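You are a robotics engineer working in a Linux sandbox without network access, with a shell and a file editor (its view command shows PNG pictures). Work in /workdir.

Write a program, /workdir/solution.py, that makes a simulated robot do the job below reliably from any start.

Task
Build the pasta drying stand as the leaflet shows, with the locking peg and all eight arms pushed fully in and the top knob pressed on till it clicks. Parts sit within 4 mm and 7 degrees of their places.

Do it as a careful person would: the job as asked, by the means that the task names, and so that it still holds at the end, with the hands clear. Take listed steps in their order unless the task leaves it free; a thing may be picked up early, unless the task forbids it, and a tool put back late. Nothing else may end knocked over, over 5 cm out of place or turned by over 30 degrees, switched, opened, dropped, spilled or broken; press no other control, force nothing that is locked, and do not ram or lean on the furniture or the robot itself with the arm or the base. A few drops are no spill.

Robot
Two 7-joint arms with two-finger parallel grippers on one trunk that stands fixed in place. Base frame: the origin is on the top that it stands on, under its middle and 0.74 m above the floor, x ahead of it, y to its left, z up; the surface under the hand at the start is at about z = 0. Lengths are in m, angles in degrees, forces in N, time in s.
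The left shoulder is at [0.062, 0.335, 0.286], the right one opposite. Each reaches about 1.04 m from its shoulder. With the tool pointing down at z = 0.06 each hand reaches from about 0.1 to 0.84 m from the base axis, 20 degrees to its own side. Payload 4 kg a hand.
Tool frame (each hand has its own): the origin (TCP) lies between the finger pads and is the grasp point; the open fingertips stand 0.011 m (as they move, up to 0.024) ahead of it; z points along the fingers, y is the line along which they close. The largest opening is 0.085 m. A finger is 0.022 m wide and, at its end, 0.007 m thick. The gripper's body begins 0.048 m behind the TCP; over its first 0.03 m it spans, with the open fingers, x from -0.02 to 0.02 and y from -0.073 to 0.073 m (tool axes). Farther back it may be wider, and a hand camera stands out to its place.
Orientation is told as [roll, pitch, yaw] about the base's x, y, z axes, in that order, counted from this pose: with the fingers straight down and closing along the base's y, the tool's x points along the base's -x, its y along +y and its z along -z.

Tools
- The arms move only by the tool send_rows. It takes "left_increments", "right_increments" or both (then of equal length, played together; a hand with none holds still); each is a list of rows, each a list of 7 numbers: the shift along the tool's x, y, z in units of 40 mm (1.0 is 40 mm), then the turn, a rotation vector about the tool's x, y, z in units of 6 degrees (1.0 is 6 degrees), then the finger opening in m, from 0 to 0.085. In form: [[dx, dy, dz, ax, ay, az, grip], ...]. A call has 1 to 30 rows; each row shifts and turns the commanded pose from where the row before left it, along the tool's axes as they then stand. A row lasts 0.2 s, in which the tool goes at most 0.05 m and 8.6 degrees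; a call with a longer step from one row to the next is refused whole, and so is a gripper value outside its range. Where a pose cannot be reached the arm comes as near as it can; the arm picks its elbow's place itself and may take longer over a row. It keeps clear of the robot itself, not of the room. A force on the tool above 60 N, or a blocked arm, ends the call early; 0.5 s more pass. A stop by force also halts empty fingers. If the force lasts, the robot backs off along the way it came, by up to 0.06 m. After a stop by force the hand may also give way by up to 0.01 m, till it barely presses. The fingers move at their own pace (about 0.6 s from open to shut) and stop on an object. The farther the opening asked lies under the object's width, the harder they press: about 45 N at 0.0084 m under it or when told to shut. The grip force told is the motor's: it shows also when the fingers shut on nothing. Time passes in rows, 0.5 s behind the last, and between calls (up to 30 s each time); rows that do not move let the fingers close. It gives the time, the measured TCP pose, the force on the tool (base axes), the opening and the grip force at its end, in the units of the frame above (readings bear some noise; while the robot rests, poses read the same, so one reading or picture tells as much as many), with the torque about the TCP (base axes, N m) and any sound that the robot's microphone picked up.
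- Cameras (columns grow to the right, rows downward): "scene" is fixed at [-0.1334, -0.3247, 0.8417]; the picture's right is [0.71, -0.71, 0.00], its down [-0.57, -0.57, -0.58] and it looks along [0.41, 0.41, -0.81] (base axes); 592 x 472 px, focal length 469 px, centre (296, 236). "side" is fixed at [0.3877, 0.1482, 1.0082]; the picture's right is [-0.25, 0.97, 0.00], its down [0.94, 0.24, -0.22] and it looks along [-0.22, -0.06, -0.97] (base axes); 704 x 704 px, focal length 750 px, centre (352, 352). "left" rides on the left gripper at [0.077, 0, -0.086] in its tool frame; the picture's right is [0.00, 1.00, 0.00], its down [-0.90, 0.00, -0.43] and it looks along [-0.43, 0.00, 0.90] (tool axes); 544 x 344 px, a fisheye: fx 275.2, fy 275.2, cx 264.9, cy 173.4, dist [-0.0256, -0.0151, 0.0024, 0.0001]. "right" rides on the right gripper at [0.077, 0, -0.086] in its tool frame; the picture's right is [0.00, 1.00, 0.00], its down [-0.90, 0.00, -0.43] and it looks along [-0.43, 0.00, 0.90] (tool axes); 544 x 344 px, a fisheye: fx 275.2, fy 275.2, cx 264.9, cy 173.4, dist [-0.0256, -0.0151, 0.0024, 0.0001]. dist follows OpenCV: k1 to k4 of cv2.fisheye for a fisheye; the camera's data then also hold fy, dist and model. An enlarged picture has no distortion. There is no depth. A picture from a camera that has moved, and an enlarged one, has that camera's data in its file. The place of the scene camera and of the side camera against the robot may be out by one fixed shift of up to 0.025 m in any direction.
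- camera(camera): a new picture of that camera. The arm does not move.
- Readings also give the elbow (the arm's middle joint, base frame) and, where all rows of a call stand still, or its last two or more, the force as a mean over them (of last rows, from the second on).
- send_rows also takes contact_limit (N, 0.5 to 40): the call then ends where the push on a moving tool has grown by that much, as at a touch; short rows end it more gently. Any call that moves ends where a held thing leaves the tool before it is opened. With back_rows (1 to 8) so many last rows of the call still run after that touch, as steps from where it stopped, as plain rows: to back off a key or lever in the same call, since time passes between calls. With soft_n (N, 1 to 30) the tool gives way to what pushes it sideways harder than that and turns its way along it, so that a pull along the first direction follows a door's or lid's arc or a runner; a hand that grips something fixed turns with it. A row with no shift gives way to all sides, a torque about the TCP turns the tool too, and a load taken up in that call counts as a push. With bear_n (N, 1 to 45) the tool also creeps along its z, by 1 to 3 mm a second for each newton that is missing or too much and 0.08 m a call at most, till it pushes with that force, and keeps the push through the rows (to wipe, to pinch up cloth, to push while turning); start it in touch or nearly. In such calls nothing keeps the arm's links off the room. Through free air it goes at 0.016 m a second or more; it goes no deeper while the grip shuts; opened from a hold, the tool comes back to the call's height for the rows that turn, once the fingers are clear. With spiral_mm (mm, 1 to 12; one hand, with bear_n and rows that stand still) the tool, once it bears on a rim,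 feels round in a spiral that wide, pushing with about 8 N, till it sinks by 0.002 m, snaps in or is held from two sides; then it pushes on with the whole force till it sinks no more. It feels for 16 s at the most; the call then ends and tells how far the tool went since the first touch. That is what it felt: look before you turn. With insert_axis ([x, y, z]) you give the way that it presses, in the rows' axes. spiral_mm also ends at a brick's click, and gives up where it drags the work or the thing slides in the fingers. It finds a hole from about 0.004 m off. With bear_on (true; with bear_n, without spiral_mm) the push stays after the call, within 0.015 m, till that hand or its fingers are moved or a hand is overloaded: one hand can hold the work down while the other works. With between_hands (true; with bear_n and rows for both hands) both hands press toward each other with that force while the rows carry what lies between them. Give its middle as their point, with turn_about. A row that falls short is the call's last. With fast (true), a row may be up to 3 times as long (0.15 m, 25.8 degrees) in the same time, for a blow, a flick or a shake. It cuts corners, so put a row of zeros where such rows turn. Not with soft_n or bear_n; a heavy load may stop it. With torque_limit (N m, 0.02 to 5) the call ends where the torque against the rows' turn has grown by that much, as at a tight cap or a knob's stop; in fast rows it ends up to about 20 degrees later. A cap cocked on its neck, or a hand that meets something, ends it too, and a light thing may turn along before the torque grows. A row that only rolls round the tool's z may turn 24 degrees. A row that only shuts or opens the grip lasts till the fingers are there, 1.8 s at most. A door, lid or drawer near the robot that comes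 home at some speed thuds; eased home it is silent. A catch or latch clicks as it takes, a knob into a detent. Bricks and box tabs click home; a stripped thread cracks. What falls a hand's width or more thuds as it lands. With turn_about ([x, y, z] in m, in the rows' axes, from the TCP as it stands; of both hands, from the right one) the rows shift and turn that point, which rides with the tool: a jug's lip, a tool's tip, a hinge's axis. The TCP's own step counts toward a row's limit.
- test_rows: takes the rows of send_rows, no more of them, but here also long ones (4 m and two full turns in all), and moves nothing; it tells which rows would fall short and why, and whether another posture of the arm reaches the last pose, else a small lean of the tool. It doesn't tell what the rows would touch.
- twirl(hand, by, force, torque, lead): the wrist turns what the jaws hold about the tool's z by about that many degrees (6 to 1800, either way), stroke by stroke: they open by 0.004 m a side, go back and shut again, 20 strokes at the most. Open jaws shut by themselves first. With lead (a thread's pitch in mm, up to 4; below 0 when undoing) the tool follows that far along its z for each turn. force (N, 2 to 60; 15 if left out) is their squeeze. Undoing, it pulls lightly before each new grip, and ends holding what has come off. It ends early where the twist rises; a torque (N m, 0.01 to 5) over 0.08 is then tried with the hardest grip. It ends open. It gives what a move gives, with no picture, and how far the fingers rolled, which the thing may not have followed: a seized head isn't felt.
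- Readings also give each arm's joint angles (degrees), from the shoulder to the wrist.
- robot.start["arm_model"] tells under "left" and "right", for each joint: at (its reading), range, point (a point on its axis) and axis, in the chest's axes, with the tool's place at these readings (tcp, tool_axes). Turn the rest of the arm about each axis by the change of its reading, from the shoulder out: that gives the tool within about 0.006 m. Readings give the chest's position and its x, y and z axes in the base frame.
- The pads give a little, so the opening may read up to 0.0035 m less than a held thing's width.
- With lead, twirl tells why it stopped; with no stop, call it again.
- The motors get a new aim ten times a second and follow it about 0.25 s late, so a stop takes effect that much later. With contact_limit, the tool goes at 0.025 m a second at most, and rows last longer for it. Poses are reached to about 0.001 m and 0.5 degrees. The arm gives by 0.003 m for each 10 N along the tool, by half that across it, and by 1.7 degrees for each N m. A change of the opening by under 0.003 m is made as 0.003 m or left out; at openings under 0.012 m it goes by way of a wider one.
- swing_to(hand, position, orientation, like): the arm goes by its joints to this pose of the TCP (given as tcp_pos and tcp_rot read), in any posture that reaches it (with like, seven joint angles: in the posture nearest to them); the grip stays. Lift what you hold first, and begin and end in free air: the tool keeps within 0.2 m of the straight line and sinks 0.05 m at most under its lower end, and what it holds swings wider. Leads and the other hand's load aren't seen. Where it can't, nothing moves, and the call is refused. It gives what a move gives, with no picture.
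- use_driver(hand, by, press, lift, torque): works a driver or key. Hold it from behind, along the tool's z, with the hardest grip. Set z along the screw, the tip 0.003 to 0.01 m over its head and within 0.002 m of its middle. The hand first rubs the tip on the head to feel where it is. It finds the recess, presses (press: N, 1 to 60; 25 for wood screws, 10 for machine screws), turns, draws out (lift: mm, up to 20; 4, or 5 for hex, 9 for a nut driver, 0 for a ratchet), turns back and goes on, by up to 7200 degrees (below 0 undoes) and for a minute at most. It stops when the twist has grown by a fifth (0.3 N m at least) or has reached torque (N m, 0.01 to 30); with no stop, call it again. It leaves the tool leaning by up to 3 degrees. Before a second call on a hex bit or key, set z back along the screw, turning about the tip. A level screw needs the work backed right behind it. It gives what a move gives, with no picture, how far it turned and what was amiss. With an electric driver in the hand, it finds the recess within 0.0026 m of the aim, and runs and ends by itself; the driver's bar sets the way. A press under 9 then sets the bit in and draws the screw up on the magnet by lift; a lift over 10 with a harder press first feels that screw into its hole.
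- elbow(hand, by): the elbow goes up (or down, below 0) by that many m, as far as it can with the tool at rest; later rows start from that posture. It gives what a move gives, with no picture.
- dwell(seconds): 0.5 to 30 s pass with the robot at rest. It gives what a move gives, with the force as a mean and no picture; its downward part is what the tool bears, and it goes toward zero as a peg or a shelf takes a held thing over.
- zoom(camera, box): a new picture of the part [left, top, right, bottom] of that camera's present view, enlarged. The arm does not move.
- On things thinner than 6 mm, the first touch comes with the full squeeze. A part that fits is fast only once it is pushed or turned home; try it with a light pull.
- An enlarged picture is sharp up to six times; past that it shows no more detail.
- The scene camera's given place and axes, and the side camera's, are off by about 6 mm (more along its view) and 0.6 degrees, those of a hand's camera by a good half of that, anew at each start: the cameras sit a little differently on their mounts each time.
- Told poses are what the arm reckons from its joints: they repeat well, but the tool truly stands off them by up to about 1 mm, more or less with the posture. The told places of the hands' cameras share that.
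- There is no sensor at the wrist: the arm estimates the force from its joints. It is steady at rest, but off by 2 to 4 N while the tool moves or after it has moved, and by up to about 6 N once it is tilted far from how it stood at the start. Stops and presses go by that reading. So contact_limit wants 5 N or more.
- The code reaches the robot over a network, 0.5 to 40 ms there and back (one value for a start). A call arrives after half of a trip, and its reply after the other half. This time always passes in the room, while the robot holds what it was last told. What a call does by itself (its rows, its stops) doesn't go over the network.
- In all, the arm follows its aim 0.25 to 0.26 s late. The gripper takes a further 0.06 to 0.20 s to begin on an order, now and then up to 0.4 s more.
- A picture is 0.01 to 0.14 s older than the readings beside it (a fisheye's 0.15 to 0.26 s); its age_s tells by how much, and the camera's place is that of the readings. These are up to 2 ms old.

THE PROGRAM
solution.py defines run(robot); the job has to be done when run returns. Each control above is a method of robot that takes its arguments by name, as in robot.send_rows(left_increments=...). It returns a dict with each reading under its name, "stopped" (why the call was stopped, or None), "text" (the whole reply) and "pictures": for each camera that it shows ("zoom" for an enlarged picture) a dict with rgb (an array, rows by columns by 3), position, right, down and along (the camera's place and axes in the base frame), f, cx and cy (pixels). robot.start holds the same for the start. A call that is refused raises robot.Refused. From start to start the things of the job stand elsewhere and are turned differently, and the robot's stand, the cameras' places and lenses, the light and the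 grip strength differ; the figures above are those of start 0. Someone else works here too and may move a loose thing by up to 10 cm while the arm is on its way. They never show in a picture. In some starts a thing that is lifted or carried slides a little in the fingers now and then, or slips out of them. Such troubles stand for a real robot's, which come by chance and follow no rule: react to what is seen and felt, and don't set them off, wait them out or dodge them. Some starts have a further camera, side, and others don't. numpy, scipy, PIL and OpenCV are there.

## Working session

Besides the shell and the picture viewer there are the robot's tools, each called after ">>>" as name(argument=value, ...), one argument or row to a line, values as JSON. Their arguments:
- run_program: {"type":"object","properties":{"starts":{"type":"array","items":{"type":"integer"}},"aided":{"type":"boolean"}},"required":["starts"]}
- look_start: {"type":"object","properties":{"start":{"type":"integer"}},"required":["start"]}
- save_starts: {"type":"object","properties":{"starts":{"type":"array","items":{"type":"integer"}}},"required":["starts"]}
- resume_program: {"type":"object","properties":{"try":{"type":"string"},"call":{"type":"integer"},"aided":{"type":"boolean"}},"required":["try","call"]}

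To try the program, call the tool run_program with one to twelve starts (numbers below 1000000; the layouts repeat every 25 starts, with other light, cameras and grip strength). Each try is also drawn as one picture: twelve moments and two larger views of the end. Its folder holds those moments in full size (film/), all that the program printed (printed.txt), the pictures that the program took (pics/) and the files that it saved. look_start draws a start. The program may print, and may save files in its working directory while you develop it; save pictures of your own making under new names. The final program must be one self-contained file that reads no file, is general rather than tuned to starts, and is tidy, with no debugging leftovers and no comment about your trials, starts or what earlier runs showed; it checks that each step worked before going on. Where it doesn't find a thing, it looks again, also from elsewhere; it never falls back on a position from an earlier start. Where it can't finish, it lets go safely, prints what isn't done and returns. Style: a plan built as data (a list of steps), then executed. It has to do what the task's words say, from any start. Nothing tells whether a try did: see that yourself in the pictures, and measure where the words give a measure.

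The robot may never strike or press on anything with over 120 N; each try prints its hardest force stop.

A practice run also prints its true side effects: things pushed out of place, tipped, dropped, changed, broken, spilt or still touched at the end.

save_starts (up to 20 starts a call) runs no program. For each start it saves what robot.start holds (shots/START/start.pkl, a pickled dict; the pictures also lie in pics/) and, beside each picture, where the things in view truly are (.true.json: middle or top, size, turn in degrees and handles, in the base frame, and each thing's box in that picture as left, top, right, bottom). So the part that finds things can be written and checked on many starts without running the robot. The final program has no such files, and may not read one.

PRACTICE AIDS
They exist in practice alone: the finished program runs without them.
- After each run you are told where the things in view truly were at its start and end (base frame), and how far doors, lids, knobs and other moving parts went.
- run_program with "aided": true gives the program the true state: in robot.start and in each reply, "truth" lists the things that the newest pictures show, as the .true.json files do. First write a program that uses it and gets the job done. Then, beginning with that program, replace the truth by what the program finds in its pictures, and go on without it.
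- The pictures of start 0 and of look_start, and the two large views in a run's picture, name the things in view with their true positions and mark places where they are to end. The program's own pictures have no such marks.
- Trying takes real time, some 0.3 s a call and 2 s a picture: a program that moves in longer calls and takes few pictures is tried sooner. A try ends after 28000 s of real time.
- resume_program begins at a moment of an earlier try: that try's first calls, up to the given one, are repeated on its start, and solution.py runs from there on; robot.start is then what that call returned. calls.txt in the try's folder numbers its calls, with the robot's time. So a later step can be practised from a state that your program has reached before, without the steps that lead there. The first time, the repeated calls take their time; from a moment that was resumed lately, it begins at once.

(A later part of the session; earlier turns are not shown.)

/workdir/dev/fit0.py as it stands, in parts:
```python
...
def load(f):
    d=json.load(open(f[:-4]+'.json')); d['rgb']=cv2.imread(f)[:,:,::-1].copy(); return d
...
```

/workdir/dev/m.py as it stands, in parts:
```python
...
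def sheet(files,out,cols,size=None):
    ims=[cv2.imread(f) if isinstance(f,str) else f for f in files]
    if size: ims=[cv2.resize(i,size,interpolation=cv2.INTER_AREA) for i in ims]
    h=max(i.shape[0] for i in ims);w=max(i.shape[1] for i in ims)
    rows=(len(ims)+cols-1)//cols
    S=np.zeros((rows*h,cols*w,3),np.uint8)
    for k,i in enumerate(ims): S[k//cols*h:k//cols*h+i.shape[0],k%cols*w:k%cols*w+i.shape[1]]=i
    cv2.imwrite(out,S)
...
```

>>> run_program(
  starts=[2,3,4,7,26,30,31,34],
  aided=true,
)

```text
start 2: the program ran to its end; ended at 36 s after 26 calls; force stops 0; side effects: none; picture: runs/015_start2/film.png
truly, at the start (base frame, m): marble base middle [0.259, 0.078, 0.034], turned -60.0 degrees; tall post middle [0.345, 0.241, 0.087], turned -72.0 degrees; locking peg middle [0.211, -0.414, 0.021], turned -178.0 degrees; square hub middle [0.057, 0.136, 0.014], turned -79.0 degrees; drying arm middle [0.199, -0.158, 0.021], turned -178.0 degrees; drying arm middle [0.2, -0.19, 0.021], turned -178.0 degrees; drying arm middle [0.201, -0.222, 0.021], turned -178.0 degrees; drying arm middle [0.203, -0.254, 0.021], turned -178.0 degrees; square hub middle [0.158, 0.24, 0.014], turned -94.0 degrees; drying arm middle [0.204, -0.286, 0.021], turned -178.0 degrees; drying arm middle [0.205, -0.318, 0.021], turned -178.0 degrees; drying arm middle [0.206, -0.35, 0.021], turned -178.0 degrees; drying arm middle [0.207, -0.382, 0.021], turned -178.0 degrees; short post middle [0.307, 0.333, 0.043], turned -119.0 degrees; noodle wand middle [0.223, 0.38, 0.062], turned -113.0 degrees; top knob middle [0.244, 0.247, 0.014], turned -87.0 degrees
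truly, at the end (base frame, m): marble base middle [0.259, 0.078, 0.034], turned -60.0 degrees; tall post middle [0.345, 0.241, 0.087], turned -72.0 degrees; locking peg middle [0.211, -0.414, 0.021], turned -178.0 degrees; square hub middle [0.057, 0.136, 0.014], turned -79.0 degrees; drying arm middle [0.199, -0.158, 0.021], turned -178.0 degrees; drying arm middle [0.2, -0.19, 0.021], turned -178.0 degrees; drying arm middle [0.201, -0.222, 0.021], turned -178.0 degrees; drying arm middle [0.203, -0.254, 0.021], turned -178.0 degrees; square hub middle [0.158, 0.24, 0.014], turned -94.0 degrees; drying arm middle [0.204, -0.286, 0.021], turned -178.0 degrees; drying arm middle [0.205, -0.318, 0.021], turned -178.0 degrees; drying arm middle [0.206, -0.35, 0.021], turned -178.0 degrees; drying arm middle [0.207, -0.382, 0.021], turned -178.0 degrees; short post middle [0.307, 0.333, 0.043], turned -119.0 degrees; noodle wand middle [0.223, 0.38, 0.062], turned -113.0 degrees; top knob middle [0.244, 0.247, 0.014], turned -87.0 degrees
left None [0.0011 0.1681] [  1.6 -12.7   9.7 107.6   7.   84.4 -82.7] [-11. -12.   0. 107.   5.  84. -79.]
right None [0.0005 0.2236] [  43.   -13.6   33.5  106.6   12.2   85.9 -101.2] [ -1. -10.   0. 106.   5.  84. -89.]
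left None [0.0006 0.4126] [ 9.9  9.1  6.6 86.6 -0.8 84.1 -3.6] [ 4.  9.  0. 86. -0. 84. -4.]
left None [0.0013 0.2236] [ 20.9  -4.3  -8.8 100.9  -5.1  81.1  61. ] [ 30.  -4.   0. 101.  -4.  81.  60.]
left None [0.0022 0.5381] [-18.6  -3.7  21.4 100.5   1.   82.8 -49.9] [-41.  -3.   0. 100.  -0.  83. -49.]
right None [0.0007 0.4   ] [ 47.2  13.2  36.8  83.9  -7.5  85.5 -10.5] [ 19.  12.   0.  83.  -0.  85. -19.]
right None [0.0012 0.4543] [55.5  5.4 14.4 91.2 -5.4 80.  49.8] [43.  6.  0. 91. -4. 80. 48.]

start 3: the program ran to its end; ended at 41 s after 27 calls; force stops 0; side effects: none; picture: runs/015_start3/film.png
truly, at the start (base frame, m): marble base middle [0.278, 0.102, 0.034], turned -81.0 degrees; tall post middle [0.424, 0.235, 0.087], turned -112.0 degrees; locking peg middle [0.216, -0.373, 0.021], turned -175.0 degrees; square hub middle [0.104, 0.165, 0.014], turned -86.0 degrees; drying arm middle [0.192, -0.118, 0.021], turned -175.0 degrees; drying arm middle [0.195, -0.15, 0.021], turned -175.0 degrees; drying arm middle [0.198, -0.182, 0.021], turned -175.0 degrees; drying arm middle [0.2, -0.214, 0.021], turned -175.0 degrees; square hub middle [0.191, 0.249, 0.014], turned -112.0 degrees; drying arm middle [0.203, -0.246, 0.021], turned -175.0 degrees; drying arm middle [0.206, -0.277, 0.021], turned -175.0 degrees; drying arm middle [0.208, -0.309, 0.021], turned -175.0 degrees; drying arm middle [0.211, -0.341, 0.021], turned -175.0 degrees; short post middle [0.248, 0.353, 0.043], turned -124.0 degrees; noodle wand middle [0.349, 0.36, 0.062], turned -84.0 degrees; top knob middle [0.292, 0.255, 0.014], turned -62.0 degrees
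truly, at the end (base frame, m): marble base middle [0.278, 0.102, 0.034], turned -81.0 degrees; tall post middle [0.424, 0.235, 0.087], turned -112.0 degrees; locking peg middle [0.216, -0.373, 0.021], turned -175.0 degrees; square hub middle [0.104, 0.165, 0.014], turned -86.0 degrees; drying arm middle [0.192, -0.118, 0.021], turned -175.0 degrees; drying arm middle [0.195, -0.15, 0.021], turned -175.0 degrees; drying arm middle [0.198, -0.182, 0.021], turned -175.0 degrees; drying arm middle [0.2, -0.214, 0.021], turned -175.0 degrees; square hub middle [0.191, 0.249, 0.014], turned -112.0 degrees; drying arm middle [0.203, -0.246, 0.021], turned -175.0 degrees; drying arm middle [0.206, -0.277, 0.021], turned -175.0 degrees; drying arm middle [0.208, -0.309, 0.021], turned -175.0 degrees; drying arm middle [0.211, -0.341, 0.021], turned -175.0 degrees; short post middle [0.248, 0.353, 0.043], turned -124.0 degrees; noodle wand middle [0.349, 0.36, 0.062], turned -84.0 degrees; top knob middle [0.292, 0.255, 0.014], turned -62.0 degrees
left None [0.0008 0.1   ] [-21.3 -12.1  -7.5 107.2   3.4  83.8 -76.4] [-11. -12.   0. 107.   5.  84. -79.]
right None [0.0003 0.1   ] [-79.4 -20.5 -51.8 104.6 -11.7  86.  -60.4] [ -1. -10.   0. 106.   5.  84. -89.]
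left None [0.0007 0.245 ] [ -7.9  10.  -15.1  85.9   2.7  84.4  -7.5] [ 4.  9.  0. 86. -0. 84. -4.]
left None [0.0008 0.4313] [  0.5  -4.5 -27.1 100.6  -6.5  81.   63.6] [ 30.  -4.   0. 101.  -4.  81.  60.]
left None [0.0023 0.4687] [-35.8  -3.1   5.3  99.9   0.2  83.5 -49.2] [-41.  -3.   0. 100.  -0.  83. -49.]
right None [0.0009 0.1414] [-121.3  -20.2 -118.    81.7  -17.8   88.6    2.3] [ 19.  12.   0.  83.   0.  85. -19.]
right None [0.0005 0.1414] [-103.9   -8.5 -136.8   89.8  -10.2   81.4   58. ] [43.  6.  0. 91. -4. 80. 48.]

start 4: the program ran to its end; ended at 41 s after 27 calls; force stops 0; side effects: none; picture: runs/015_start4/film.png
truly, at the start (base frame, m): marble base middle [0.281, 0.08, 0.034], turned -70.0 degrees; tall post middle [0.33, 0.25, 0.087], turned -69.0 degrees; locking peg middle [0.194, -0.436, 0.021], turned 152.0 degrees; square hub middle [0.172, 0.231, 0.014], turned -84.0 degrees; drying arm middle [0.313, -0.21, 0.021], turned 152.0 degrees; drying arm middle [0.298, -0.238, 0.021], turned 152.0 degrees; drying arm middle [0.283, -0.266, 0.021], turned 152.0 degrees; drying arm middle [0.268, -0.294, 0.021], turned 152.0 degrees; square hub middle [0.069, 0.213, 0.014], turned -80.0 degrees; drying arm middle [0.252, -0.322, 0.021], turned 152.0 degrees; drying arm middle [0.237, -0.351, 0.021], turned 152.0 degrees; drying arm middle [0.222, -0.379, 0.021], turned 152.0 degrees; drying arm middle [0.207, -0.407, 0.021], turned 152.0 degrees; short post middle [0.276, 0.359, 0.043], turned -55.0 degrees; noodle wand middle [0.395, 0.319, 0.062], turned -99.0 degrees; top knob middle [0.259, 0.263, 0.014], turned -84.0 degrees
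truly, at the end (base frame, m): marble base middle [0.281, 0.08, 0.034], turned -70.0 degrees; tall post middle [0.33, 0.25, 0.087], turned -69.0 degrees; locking peg middle [0.194, -0.436, 0.021], turned 152.0 degrees; square hub middle [0.172, 0.231, 0.014], turned -84.0 degrees; drying arm middle [0.313, -0.21, 0.021], turned 152.0 degrees; drying arm middle [0.298, -0.238, 0.021], turned 152.0 degrees; drying arm middle [0.283, -0.266, 0.021], turned 152.0 degrees; drying arm middle [0.268, -0.294, 0.021], turned 152.0 degrees; square hub middle [0.069, 0.213, 0.014], turned -80.0 degrees; drying arm middle [0.252, -0.322, 0.021], turned 152.0 degrees; drying arm middle [0.237, -0.351, 0.021], turned 152.0 degrees; drying arm middle [0.222, -0.379, 0.021], turned 152.0 degrees; drying arm middle [0.207, -0.407, 0.021], turned 152.0 degrees; short post middle [0.276, 0.359, 0.043], turned -55.0 degrees; noodle wand middle [0.395, 0.319, 0.062], turned -99.0 degrees; top knob middle [0.259, 0.263, 0.014], turned -84.0 degrees
left None [0.0006 0.2828] [ -6.3 -12.3   4.  107.6   5.6  83.9 -80.6] [-11. -12.   0. 107.   5.  84. -79.]
right None [0.0006 0.1681] [-105.8  -37.5  -50.3  104.7  -25.8   95.9  -33. ] [ -1. -10.   0. 106.   5.  84. -89.]
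left None [4.000e-04 4.121e-01] [ 3.7  9.2 -1.  86.6  0.4 84.  -4.6] [ 4.  9.  0. 86. -0. 84. -4.]
left None [0.0007 0.5013] [ 13.7  -3.9 -15.1 100.5  -5.7  81.4  62. ] [ 31.  -4.   0. 101.  -4.  81.  60.]
left None [0.0004 0.2449] [-24.3  -3.7  15.6 100.3   0.9  83.1 -50.3] [-41.  -3.   0. 100.  -0.  83. -49.]
right None [0.0013 0.2449] [-114.3  -28.3  -99.1   81.4  -27.8   93.3   12.1] [ 19.  12.   0.  83.  -0.  85. -19.]
right None [0.0009 0.3598] [ -89.   -12.  -116.6   89.6  -15.3   82.6   63.6] [43.  6.  0. 91. -4. 80. 48.]

start 7: the program ran to its end; ended at 41 s after 27 calls; force stops 0; side effects: none; picture: runs/015_start7/film.png
truly, at the start (base frame, m): marble base middle [0.333, 0.126, 0.034], turned -122.0 degrees; tall post middle [0.39, 0.291, 0.087], turned -104.0 degrees; locking peg middle [0.289, -0.392, 0.021], turned -178.0 degrees; square hub middle [0.163, 0.207, 0.014], turned -68.0 degrees; drying arm middle [0.28, -0.136, 0.021], turned -178.0 degrees; drying arm middle [0.281, -0.168, 0.021], turned -178.0 degrees; drying arm middle [0.281, -0.2, 0.021], turned -178.0 degrees; drying arm middle [0.282, -0.232, 0.021], turned -178.0 degrees; square hub middle [0.234, 0.329, 0.014], turned -97.0 degrees; drying arm middle [0.283, -0.264, 0.021], turned -178.0 degrees; drying arm middle [0.284, -0.296, 0.021], turned -178.0 degrees; drying arm middle [0.285, -0.328, 0.021], turned -178.0 degrees; drying arm middle [0.286, -0.36, 0.021], turned -178.0 degrees; short post middle [0.333, 0.409, 0.043], turned -96.0 degrees; noodle wand middle [0.468, 0.279, 0.062], turned -108.0 degrees; top knob middle [0.303, 0.325, 0.014], turned -94.0 degrees
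truly, at the end (base frame, m): marble base middle [0.333, 0.126, 0.034], turned -122.0 degrees; tall post middle [0.39, 0.291, 0.087], turned -104.0 degrees; locking peg middle [0.289, -0.392, 0.021], turned -178.0 degrees; square hub middle [0.163, 0.207, 0.014], turned -68.0 degrees; drying arm middle [0.28, -0.136, 0.021], turned -178.0 degrees; drying arm middle [0.281, -0.168, 0.021], turned -178.0 degrees; drying arm middle [0.281, -0.2, 0.021], turned -178.0 degrees; drying arm middle [0.282, -0.232, 0.021], turned -178.0 degrees; square hub middle [0.234, 0.329, 0.014], turned -97.0 degrees; drying arm middle [0.283, -0.264, 0.021], turned -178.0 degrees; drying arm middle [0.284, -0.296, 0.021], turned -178.0 degrees; drying arm middle [0.285, -0.328, 0.021], turned -178.0 degrees; drying arm middle [0.286, -0.36, 0.021], turned -178.0 degrees; short post middle [0.333, 0.409, 0.043], turned -96.0 degrees; noodle wand middle [0.468, 0.279, 0.062], turned -108.0 degrees; top knob middle [0.303, 0.325, 0.014], turned -94.0 degrees
left None [0.0004 0.1782] [-23.2 -12.2  -8.8 107.2   3.   83.6 -75.6] [-11. -12.   0. 107.   5.  84. -79.]
right None [0.0007 0.252 ] [-27.6 -10.4 -21.  105.3   1.4  83.7 -83.2] [ -1. -10.   0. 106.   5.  84. -89.]
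left None [2.000e-04 2.449e-01] [ -9.6  10.1 -16.9  86.    2.9  84.2  -7.6] [ 4.  9.  0. 86.  0. 84. -4.]
left None [0.0009 0.2378] [ -1.5  -4.4 -28.9 100.4  -6.5  81.   63.5] [ 30.  -4.   0. 101.  -4.  81.  60.]
left None [0.0007 0.1732] [-37.1  -3.    3.9  99.7   0.1  83.4 -49.1] [-41.  -3.   0. 100.   0.  83. -49.]
right None [0.0006 0.4361] [ -8.   15.4 -35.5  81.8   8.5  85.8 -27.3] [ 19.  12.   0.  83.   0.  85. -19.]
right None [0.0012 0.3364] [ -6.2  13.  -61.4  89.4   8.8  80.3  34.8] [43.  6.  0. 91. -4. 80. 48.]

start 26: the program ran to its end; ended at 42 s after 27 calls; force stops 0; side effects: none; picture: runs/015_start26/film.png
truly, at the start (base frame, m): marble base middle [0.355, 0.104, 0.034], turned -86.0 degrees; tall post middle [0.441, 0.228, 0.087], turned -63.0 degrees; locking peg middle [0.32, -0.336, 0.021], turned -152.0 degrees; square hub middle [0.223, 0.235, 0.014], turned -85.0 degrees; drying arm middle [0.198, -0.111, 0.021], turned -152.0 degrees; drying arm middle [0.213, -0.139, 0.021], turned -152.0 degrees; drying arm middle [0.228, -0.168, 0.021], turned -152.0 degrees; drying arm middle [0.243, -0.196, 0.021], turned -152.0 degrees; square hub middle [0.247, 0.333, 0.014], turned -118.0 degrees; drying arm middle [0.258, -0.224, 0.021], turned -152.0 degrees; drying arm middle [0.273, -0.252, 0.021], turned -152.0 degrees; drying arm middle [0.288, -0.281, 0.021], turned -152.0 degrees; drying arm middle [0.303, -0.309, 0.021], turned -152.0 degrees; short post middle [0.33, 0.343, 0.043], turned -105.0 degrees; noodle wand middle [0.394, 0.36, 0.062], turned -96.0 degrees; top knob middle [0.318, 0.259, 0.014], turned -80.0 degrees
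truly, at the end (base frame, m): marble base middle [0.355, 0.104, 0.034], turned -86.0 degrees; tall post middle [0.441, 0.228, 0.087], turned -63.0 degrees; locking peg middle [0.32, -0.336, 0.021], turned -152.0 degrees; square hub middle [0.223, 0.235, 0.014], turned -85.0 degrees; drying arm middle [0.198, -0.111, 0.021], turned -152.0 degrees; drying arm middle [0.213, -0.139, 0.021], turned -152.0 degrees; drying arm middle [0.228, -0.168, 0.021], turned -152.0 degrees; drying arm middle [0.243, -0.196, 0.021], turned -152.0 degrees; square hub middle [0.247, 0.333, 0.014], turned -118.0 degrees; drying arm middle [0.258, -0.224, 0.021], turned -152.0 degrees; drying arm middle [0.273, -0.252, 0.021], turned -152.0 degrees; drying arm middle [0.288, -0.281, 0.021], turned -152.0 degrees; drying arm middle [0.303, -0.309, 0.021], turned -152.0 degrees; short post middle [0.33, 0.343, 0.043], turned -105.0 degrees; noodle wand middle [0.394, 0.36, 0.062], turned -96.0 degrees; top knob middle [0.318, 0.259, 0.014], turned -80.0 degrees
left None [0.0006 0.2414] [-27.8 -12.  -12.2 107.    2.1  83.6 -74.2] [-11. -12.   0. 107.   5.  84. -79.]
right None [0.0011 0.3059] [-11.8  -9.8  -8.8 105.6   3.7  83.7 -87. ] [ -1. -10.   0. 106.   5.  84. -89.]
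left None [2.000e-04 4.243e-01] [-12.7  10.4 -21.3  85.9   4.2  84.3  -8.8] [ 4.  9.  0. 86.  0. 84. -4.]
left None [0.0004 0.3059] [ -5.8  -4.6 -32.5 100.5  -7.1  80.9  64.2] [ 31.  -4.   0. 101.  -4.  81.  60.]
left None [0.0005 0.1414] [-40.7  -2.8   0.3  99.5   0.   83.4 -48.8] [-41.  -3.   0. 100.   0.  83. -49.]
right None [0.0009 0.1414] [  2.8  13.4 -20.6  82.2   4.6  85.2 -23.4] [ 19.  12.   0.  83.   0.  85. -19.]
right None [0.0011 0.1781] [  8.9   8.9 -40.   89.3   2.4  80.3  41.4] [43.  6.  0. 91. -4. 80. 48.]

start 30: the program ran to its end; ended at 42 s after 27 calls; force stops 0; side effects: none; picture: runs/015_start30/film.png
truly, at the start (base frame, m): marble base middle [0.354, 0.091, 0.034], turned -78.0 degrees; tall post middle [0.422, 0.228, 0.087], turned -77.0 degrees; locking peg middle [0.347, -0.392, 0.021], turned -166.0 degrees; square hub middle [0.158, 0.221, 0.014], turned -93.0 degrees; drying arm middle [0.282, -0.144, 0.021], turned -166.0 degrees; drying arm middle [0.29, -0.175, 0.021], turned -166.0 degrees; drying arm middle [0.298, -0.206, 0.021], turned -166.0 degrees; drying arm middle [0.306, -0.237, 0.021], turned -166.0 degrees; square hub middle [0.173, 0.325, 0.014], turned -68.0 degrees; drying arm middle [0.313, -0.269, 0.021], turned -166.0 degrees; drying arm middle [0.321, -0.3, 0.021], turned -166.0 degrees; drying arm middle [0.329, -0.331, 0.021], turned -166.0 degrees; drying arm middle [0.336, -0.362, 0.021], turned -166.0 degrees; short post middle [0.232, 0.246, 0.043], turned -119.0 degrees; noodle wand middle [0.44, 0.31, 0.062], turned -97.0 degrees; top knob middle [0.343, 0.258, 0.014], turned -94.0 degrees
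truly, at the end (base frame, m): marble base middle [0.354, 0.091, 0.034], turned -78.0 degrees; tall post middle [0.422, 0.228, 0.087], turned -77.0 degrees; locking peg middle [0.347, -0.392, 0.021], turned -166.0 degrees; square hub middle [0.158, 0.221, 0.014], turned -93.0 degrees; drying arm middle [0.282, -0.144, 0.021], turned -166.0 degrees; drying arm middle [0.29, -0.175, 0.021], turned -166.0 degrees; drying arm middle [0.298, -0.206, 0.021], turned -166.0 degrees; drying arm middle [0.306, -0.237, 0.021], turned -166.0 degrees; square hub middle [0.173, 0.325, 0.014], turned -68.0 degrees; drying arm middle [0.313, -0.269, 0.021], turned -166.0 degrees; drying arm middle [0.321, -0.3, 0.021], turned -166.0 degrees; drying arm middle [0.329, -0.331, 0.021], turned -166.0 degrees; drying arm middle [0.336, -0.362, 0.021], turned -166.0 degrees; short post middle [0.232, 0.246, 0.043], turned -119.0 degrees; noodle wand middle [0.44, 0.31, 0.062], turned -97.0 degrees; top knob middle [0.343, 0.258, 0.014], turned -94.0 degrees
left None [0.0004 0.2   ] [-24.4 -12.1  -9.6 107.2   2.8  83.5 -75.1] [-11. -12.   0. 107.   5.  84. -79.]
right None [0.0011 0.2486] [-71.6 -17.5 -49.2 104.5  -8.5  84.9 -65.8] [ -1. -10.   0. 106.   5.  84. -89.]
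left None [0.0009 0.2236] [-10.2  10.4 -18.   85.8   3.3  84.4  -8. ] [ 4.  9.  0. 86. -0. 84. -4.]
left None [0.0008 0.3   ] [ -2.6  -4.4 -29.6 100.4  -7.   81.1  64. ] [ 31.  -4.   0. 101.  -4.  81.  60.]
left None [0.0007 0.1414] [-38.   -3.    2.6  99.6   0.3  83.4 -49.4] [-41.  -3.   0. 100.  -0.  83. -49.]
right None [0.0004 0.245 ] [-27.9  28.1 -75.9  81.3  27.   91.2 -45.8] [ 19.  12.   0.  83.  -0.  85. -19.]
right None [0.0005 0.1351] [ -12.7   37.4 -101.2   89.3   36.7   92.4    4.2] [43.  6.  0. 91. -4. 80. 48.]

start 31: the program ran to its end; ended at 41 s after 27 calls; force stops 0; side effects: none; picture: runs/015_start31/film.png
truly, at the start (base frame, m): marble base middle [0.254, 0.168, 0.034], turned -89.0 degrees; tall post middle [0.386, 0.157, 0.087], turned -74.0 degrees; locking peg middle [0.251, -0.237, 0.021], turned -157.0 degrees; square hub middle [0.158, 0.296, 0.014], turned -86.0 degrees; drying arm middle [0.15, -0.002, 0.021], turned -157.0 degrees; drying arm middle [0.162, -0.032, 0.021], turned -157.0 degrees; drying arm middle [0.175, -0.061, 0.021], turned -157.0 degrees; drying arm middle [0.187, -0.091, 0.021], turned -157.0 degrees; square hub middle [0.253, 0.44, 0.014], turned -97.0 degrees; drying arm middle [0.2, -0.12, 0.021], turned -157.0 degrees; drying arm middle [0.212, -0.15, 0.021], turned -157.0 degrees; drying arm middle [0.224, -0.179, 0.021], turned -157.0 degrees; drying arm middle [0.237, -0.209, 0.021], turned -157.0 degrees; short post middle [0.359, 0.283, 0.043], turned -116.0 degrees; noodle wand middle [0.442, 0.242, 0.062], turned -67.0 degrees; top knob middle [0.286, 0.316, 0.014], turned -64.0 degrees
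truly, at the end (base frame, m): marble base middle [0.254, 0.168, 0.034], turned -89.0 degrees; tall post middle [0.386, 0.157, 0.087], turned -74.0 degrees; locking peg middle [0.251, -0.237, 0.021], turned -157.0 degrees; square hub middle [0.158, 0.296, 0.014], turned -86.0 degrees; drying arm middle [0.15, -0.002, 0.021], turned -157.0 degrees; drying arm middle [0.162, -0.032, 0.021], turned -157.0 degrees; drying arm middle [0.175, -0.061, 0.021], turned -157.0 degrees; drying arm middle [0.187, -0.091, 0.021], turned -157.0 degrees; square hub middle [0.253, 0.44, 0.014], turned -97.0 degrees; drying arm middle [0.2, -0.12, 0.021], turned -157.0 degrees; drying arm middle [0.212, -0.15, 0.021], turned -157.0 degrees; drying arm middle [0.224, -0.179, 0.021], turned -157.0 degrees; drying arm middle [0.237, -0.209, 0.021], turned -157.0 degrees; short post middle [0.359, 0.283, 0.043], turned -116.0 degrees; noodle wand middle [0.442, 0.242, 0.062], turned -67.0 degrees; top knob middle [0.286, 0.316, 0.014], turned -64.0 degrees
left None [0.0008 0.2377] [ 33.6 -16.5  31.5 108.5  13.6  85.9 -94.2] [-11. -12.   0. 107.   5.  84. -79.]
right None [0.0005 0.1351] [  7.9 -10.3   7.  106.    6.2  84.2 -91.7] [ -1. -10.   0. 106.   5.  84. -89.]
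left None [0.0007 0.2236] [39.9 11.  44.2 87.2 -7.5 85.2  4.4] [ 4.  9.  0. 86.  0. 84. -4.]
left None [0.0009 0.2828] [ 55.2  -5.8  22.  101.9  -2.1  80.5  57.1] [ 30.  -4.   0. 101.  -4.  81.  60.]
left None [0.0009 0.1732] [ 12.6  -6.4  48.1 100.9   5.   83.4 -55.2] [-41.  -3.   0. 100.   0.  83. -49.]
right None [0.0005 0.3   ] [ 17.2  12.4  -1.9  82.7   0.3  85.2 -19.1] [ 19.  12.   0.  83.  -0.  85. -19.]
right None [0.0006 0.3078] [ 24.5   6.7 -21.2  90.4  -0.9  79.6  44.8] [43.  6.  0. 91. -4. 80. 48.]

start 34: the program ran to its end; ended at 41 s after 27 calls; force stops 0; side effects: none; picture: runs/015_start34/film.png
truly, at the start (base frame, m): marble base middle [0.275, 0.093, 0.034], turned -88.0 degrees; tall post middle [0.399, 0.244, 0.087], turned -86.0 degrees; locking peg middle [0.341, -0.413, 0.021], turned -154.0 degrees; square hub middle [0.189, 0.222, 0.014], turned -83.0 degrees; drying arm middle [0.224, -0.185, 0.021], turned -154.0 degrees; drying arm middle [0.239, -0.214, 0.021], turned -154.0 degrees; drying arm middle [0.253, -0.243, 0.021], turned -154.0 degrees; drying arm middle [0.267, -0.271, 0.021], turned -154.0 degrees; square hub middle [0.24, 0.363, 0.014], turned -66.0 degrees; drying arm middle [0.281, -0.3, 0.021], turned -154.0 degrees; drying arm middle [0.296, -0.329, 0.021], turned -154.0 degrees; drying arm middle [0.31, -0.357, 0.021], turned -154.0 degrees; drying arm middle [0.324, -0.386, 0.021], turned -154.0 degrees; short post middle [0.374, 0.352, 0.043], turned -112.0 degrees; noodle wand middle [0.441, 0.324, 0.062], turned -106.0 degrees; top knob middle [0.391, 0.189, 0.014], turned -60.0 degrees
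truly, at the end (base frame, m): marble base middle [0.275, 0.093, 0.034], turned -88.0 degrees; tall post middle [0.399, 0.244, 0.087], turned -86.0 degrees; locking peg middle [0.341, -0.413, 0.021], turned -154.0 degrees; square hub middle [0.189, 0.222, 0.014], turned -83.0 degrees; drying arm middle [0.224, -0.185, 0.021], turned -154.0 degrees; drying arm middle [0.239, -0.214, 0.021], turned -154.0 degrees; drying arm middle [0.253, -0.243, 0.021], turned -154.0 degrees; drying arm middle [0.267, -0.271, 0.021], turned -154.0 degrees; square hub middle [0.24, 0.363, 0.014], turned -66.0 degrees; drying arm middle [0.281, -0.3, 0.021], turned -154.0 degrees; drying arm middle [0.296, -0.329, 0.021], turned -154.0 degrees; drying arm middle [0.31, -0.357, 0.021], turned -154.0 degrees; drying arm middle [0.324, -0.386, 0.021], turned -154.0 degrees; short post middle [0.374, 0.352, 0.043], turned -112.0 degrees; noodle wand middle [0.441, 0.324, 0.062], turned -106.0 degrees; top knob middle [0.391, 0.189, 0.014], turned -60.0 degrees
left None [0.001  0.1414] [-19.2 -12.2  -5.8 107.4   3.6  83.6 -77. ] [-11. -12.   0. 107.   5.  84. -79.]
right None [0.0005 0.252 ] [-70.8 -17.3 -48.6 104.7  -8.3  84.9 -66. ] [ -1. -10.   0. 106.   5.  84. -89.]
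left None [0.0006 0.2828] [ -6.3  10.  -13.1  86.1   2.5  84.3  -7.2] [ 4.  9.  0. 86.  0. 84. -4.]
left None [0.0013 0.2236] [  2.3  -4.2 -25.6 100.3  -6.3  81.3  63.1] [ 31.  -4.   0. 101.  -4.  81.  60.]
left None [0.0019 0.5479] [-34.2  -3.    7.  100.   -0.1  83.2 -49. ] [-41.  -3.   0. 100.   0.  83. -49.]
right None [0.0006 0.374 ] [-27.6  28.  -75.4  81.1  26.9  91.4 -45.6] [ 19.  12.   0.  83.  -0.  85. -19.]
right None [0.0005 0.3162] [ -12.9   37.2 -101.2   89.4   36.6   92.2    4.3] [43.  6.  0. 91. -4. 80. 48.]
```

```bash
cd /workdir; python3 - <<'EOF'
import sys,pickle; sys.path.insert(0,'dev')
from m import *
ims=[]
for s in (2,7,26):
    out,tr=pickle.load(open(f'runs/015_start{s}/survey.pkl','rb'))
    ims.append([o['pic']['rgb'][:,:,::-1] for o in out if o['tag']=='wide'])
sheet([ims[j][i] for i in range(6) for j in range(3)],'/tmp/a.png',3)
EOF
```

```text
(no output)
```

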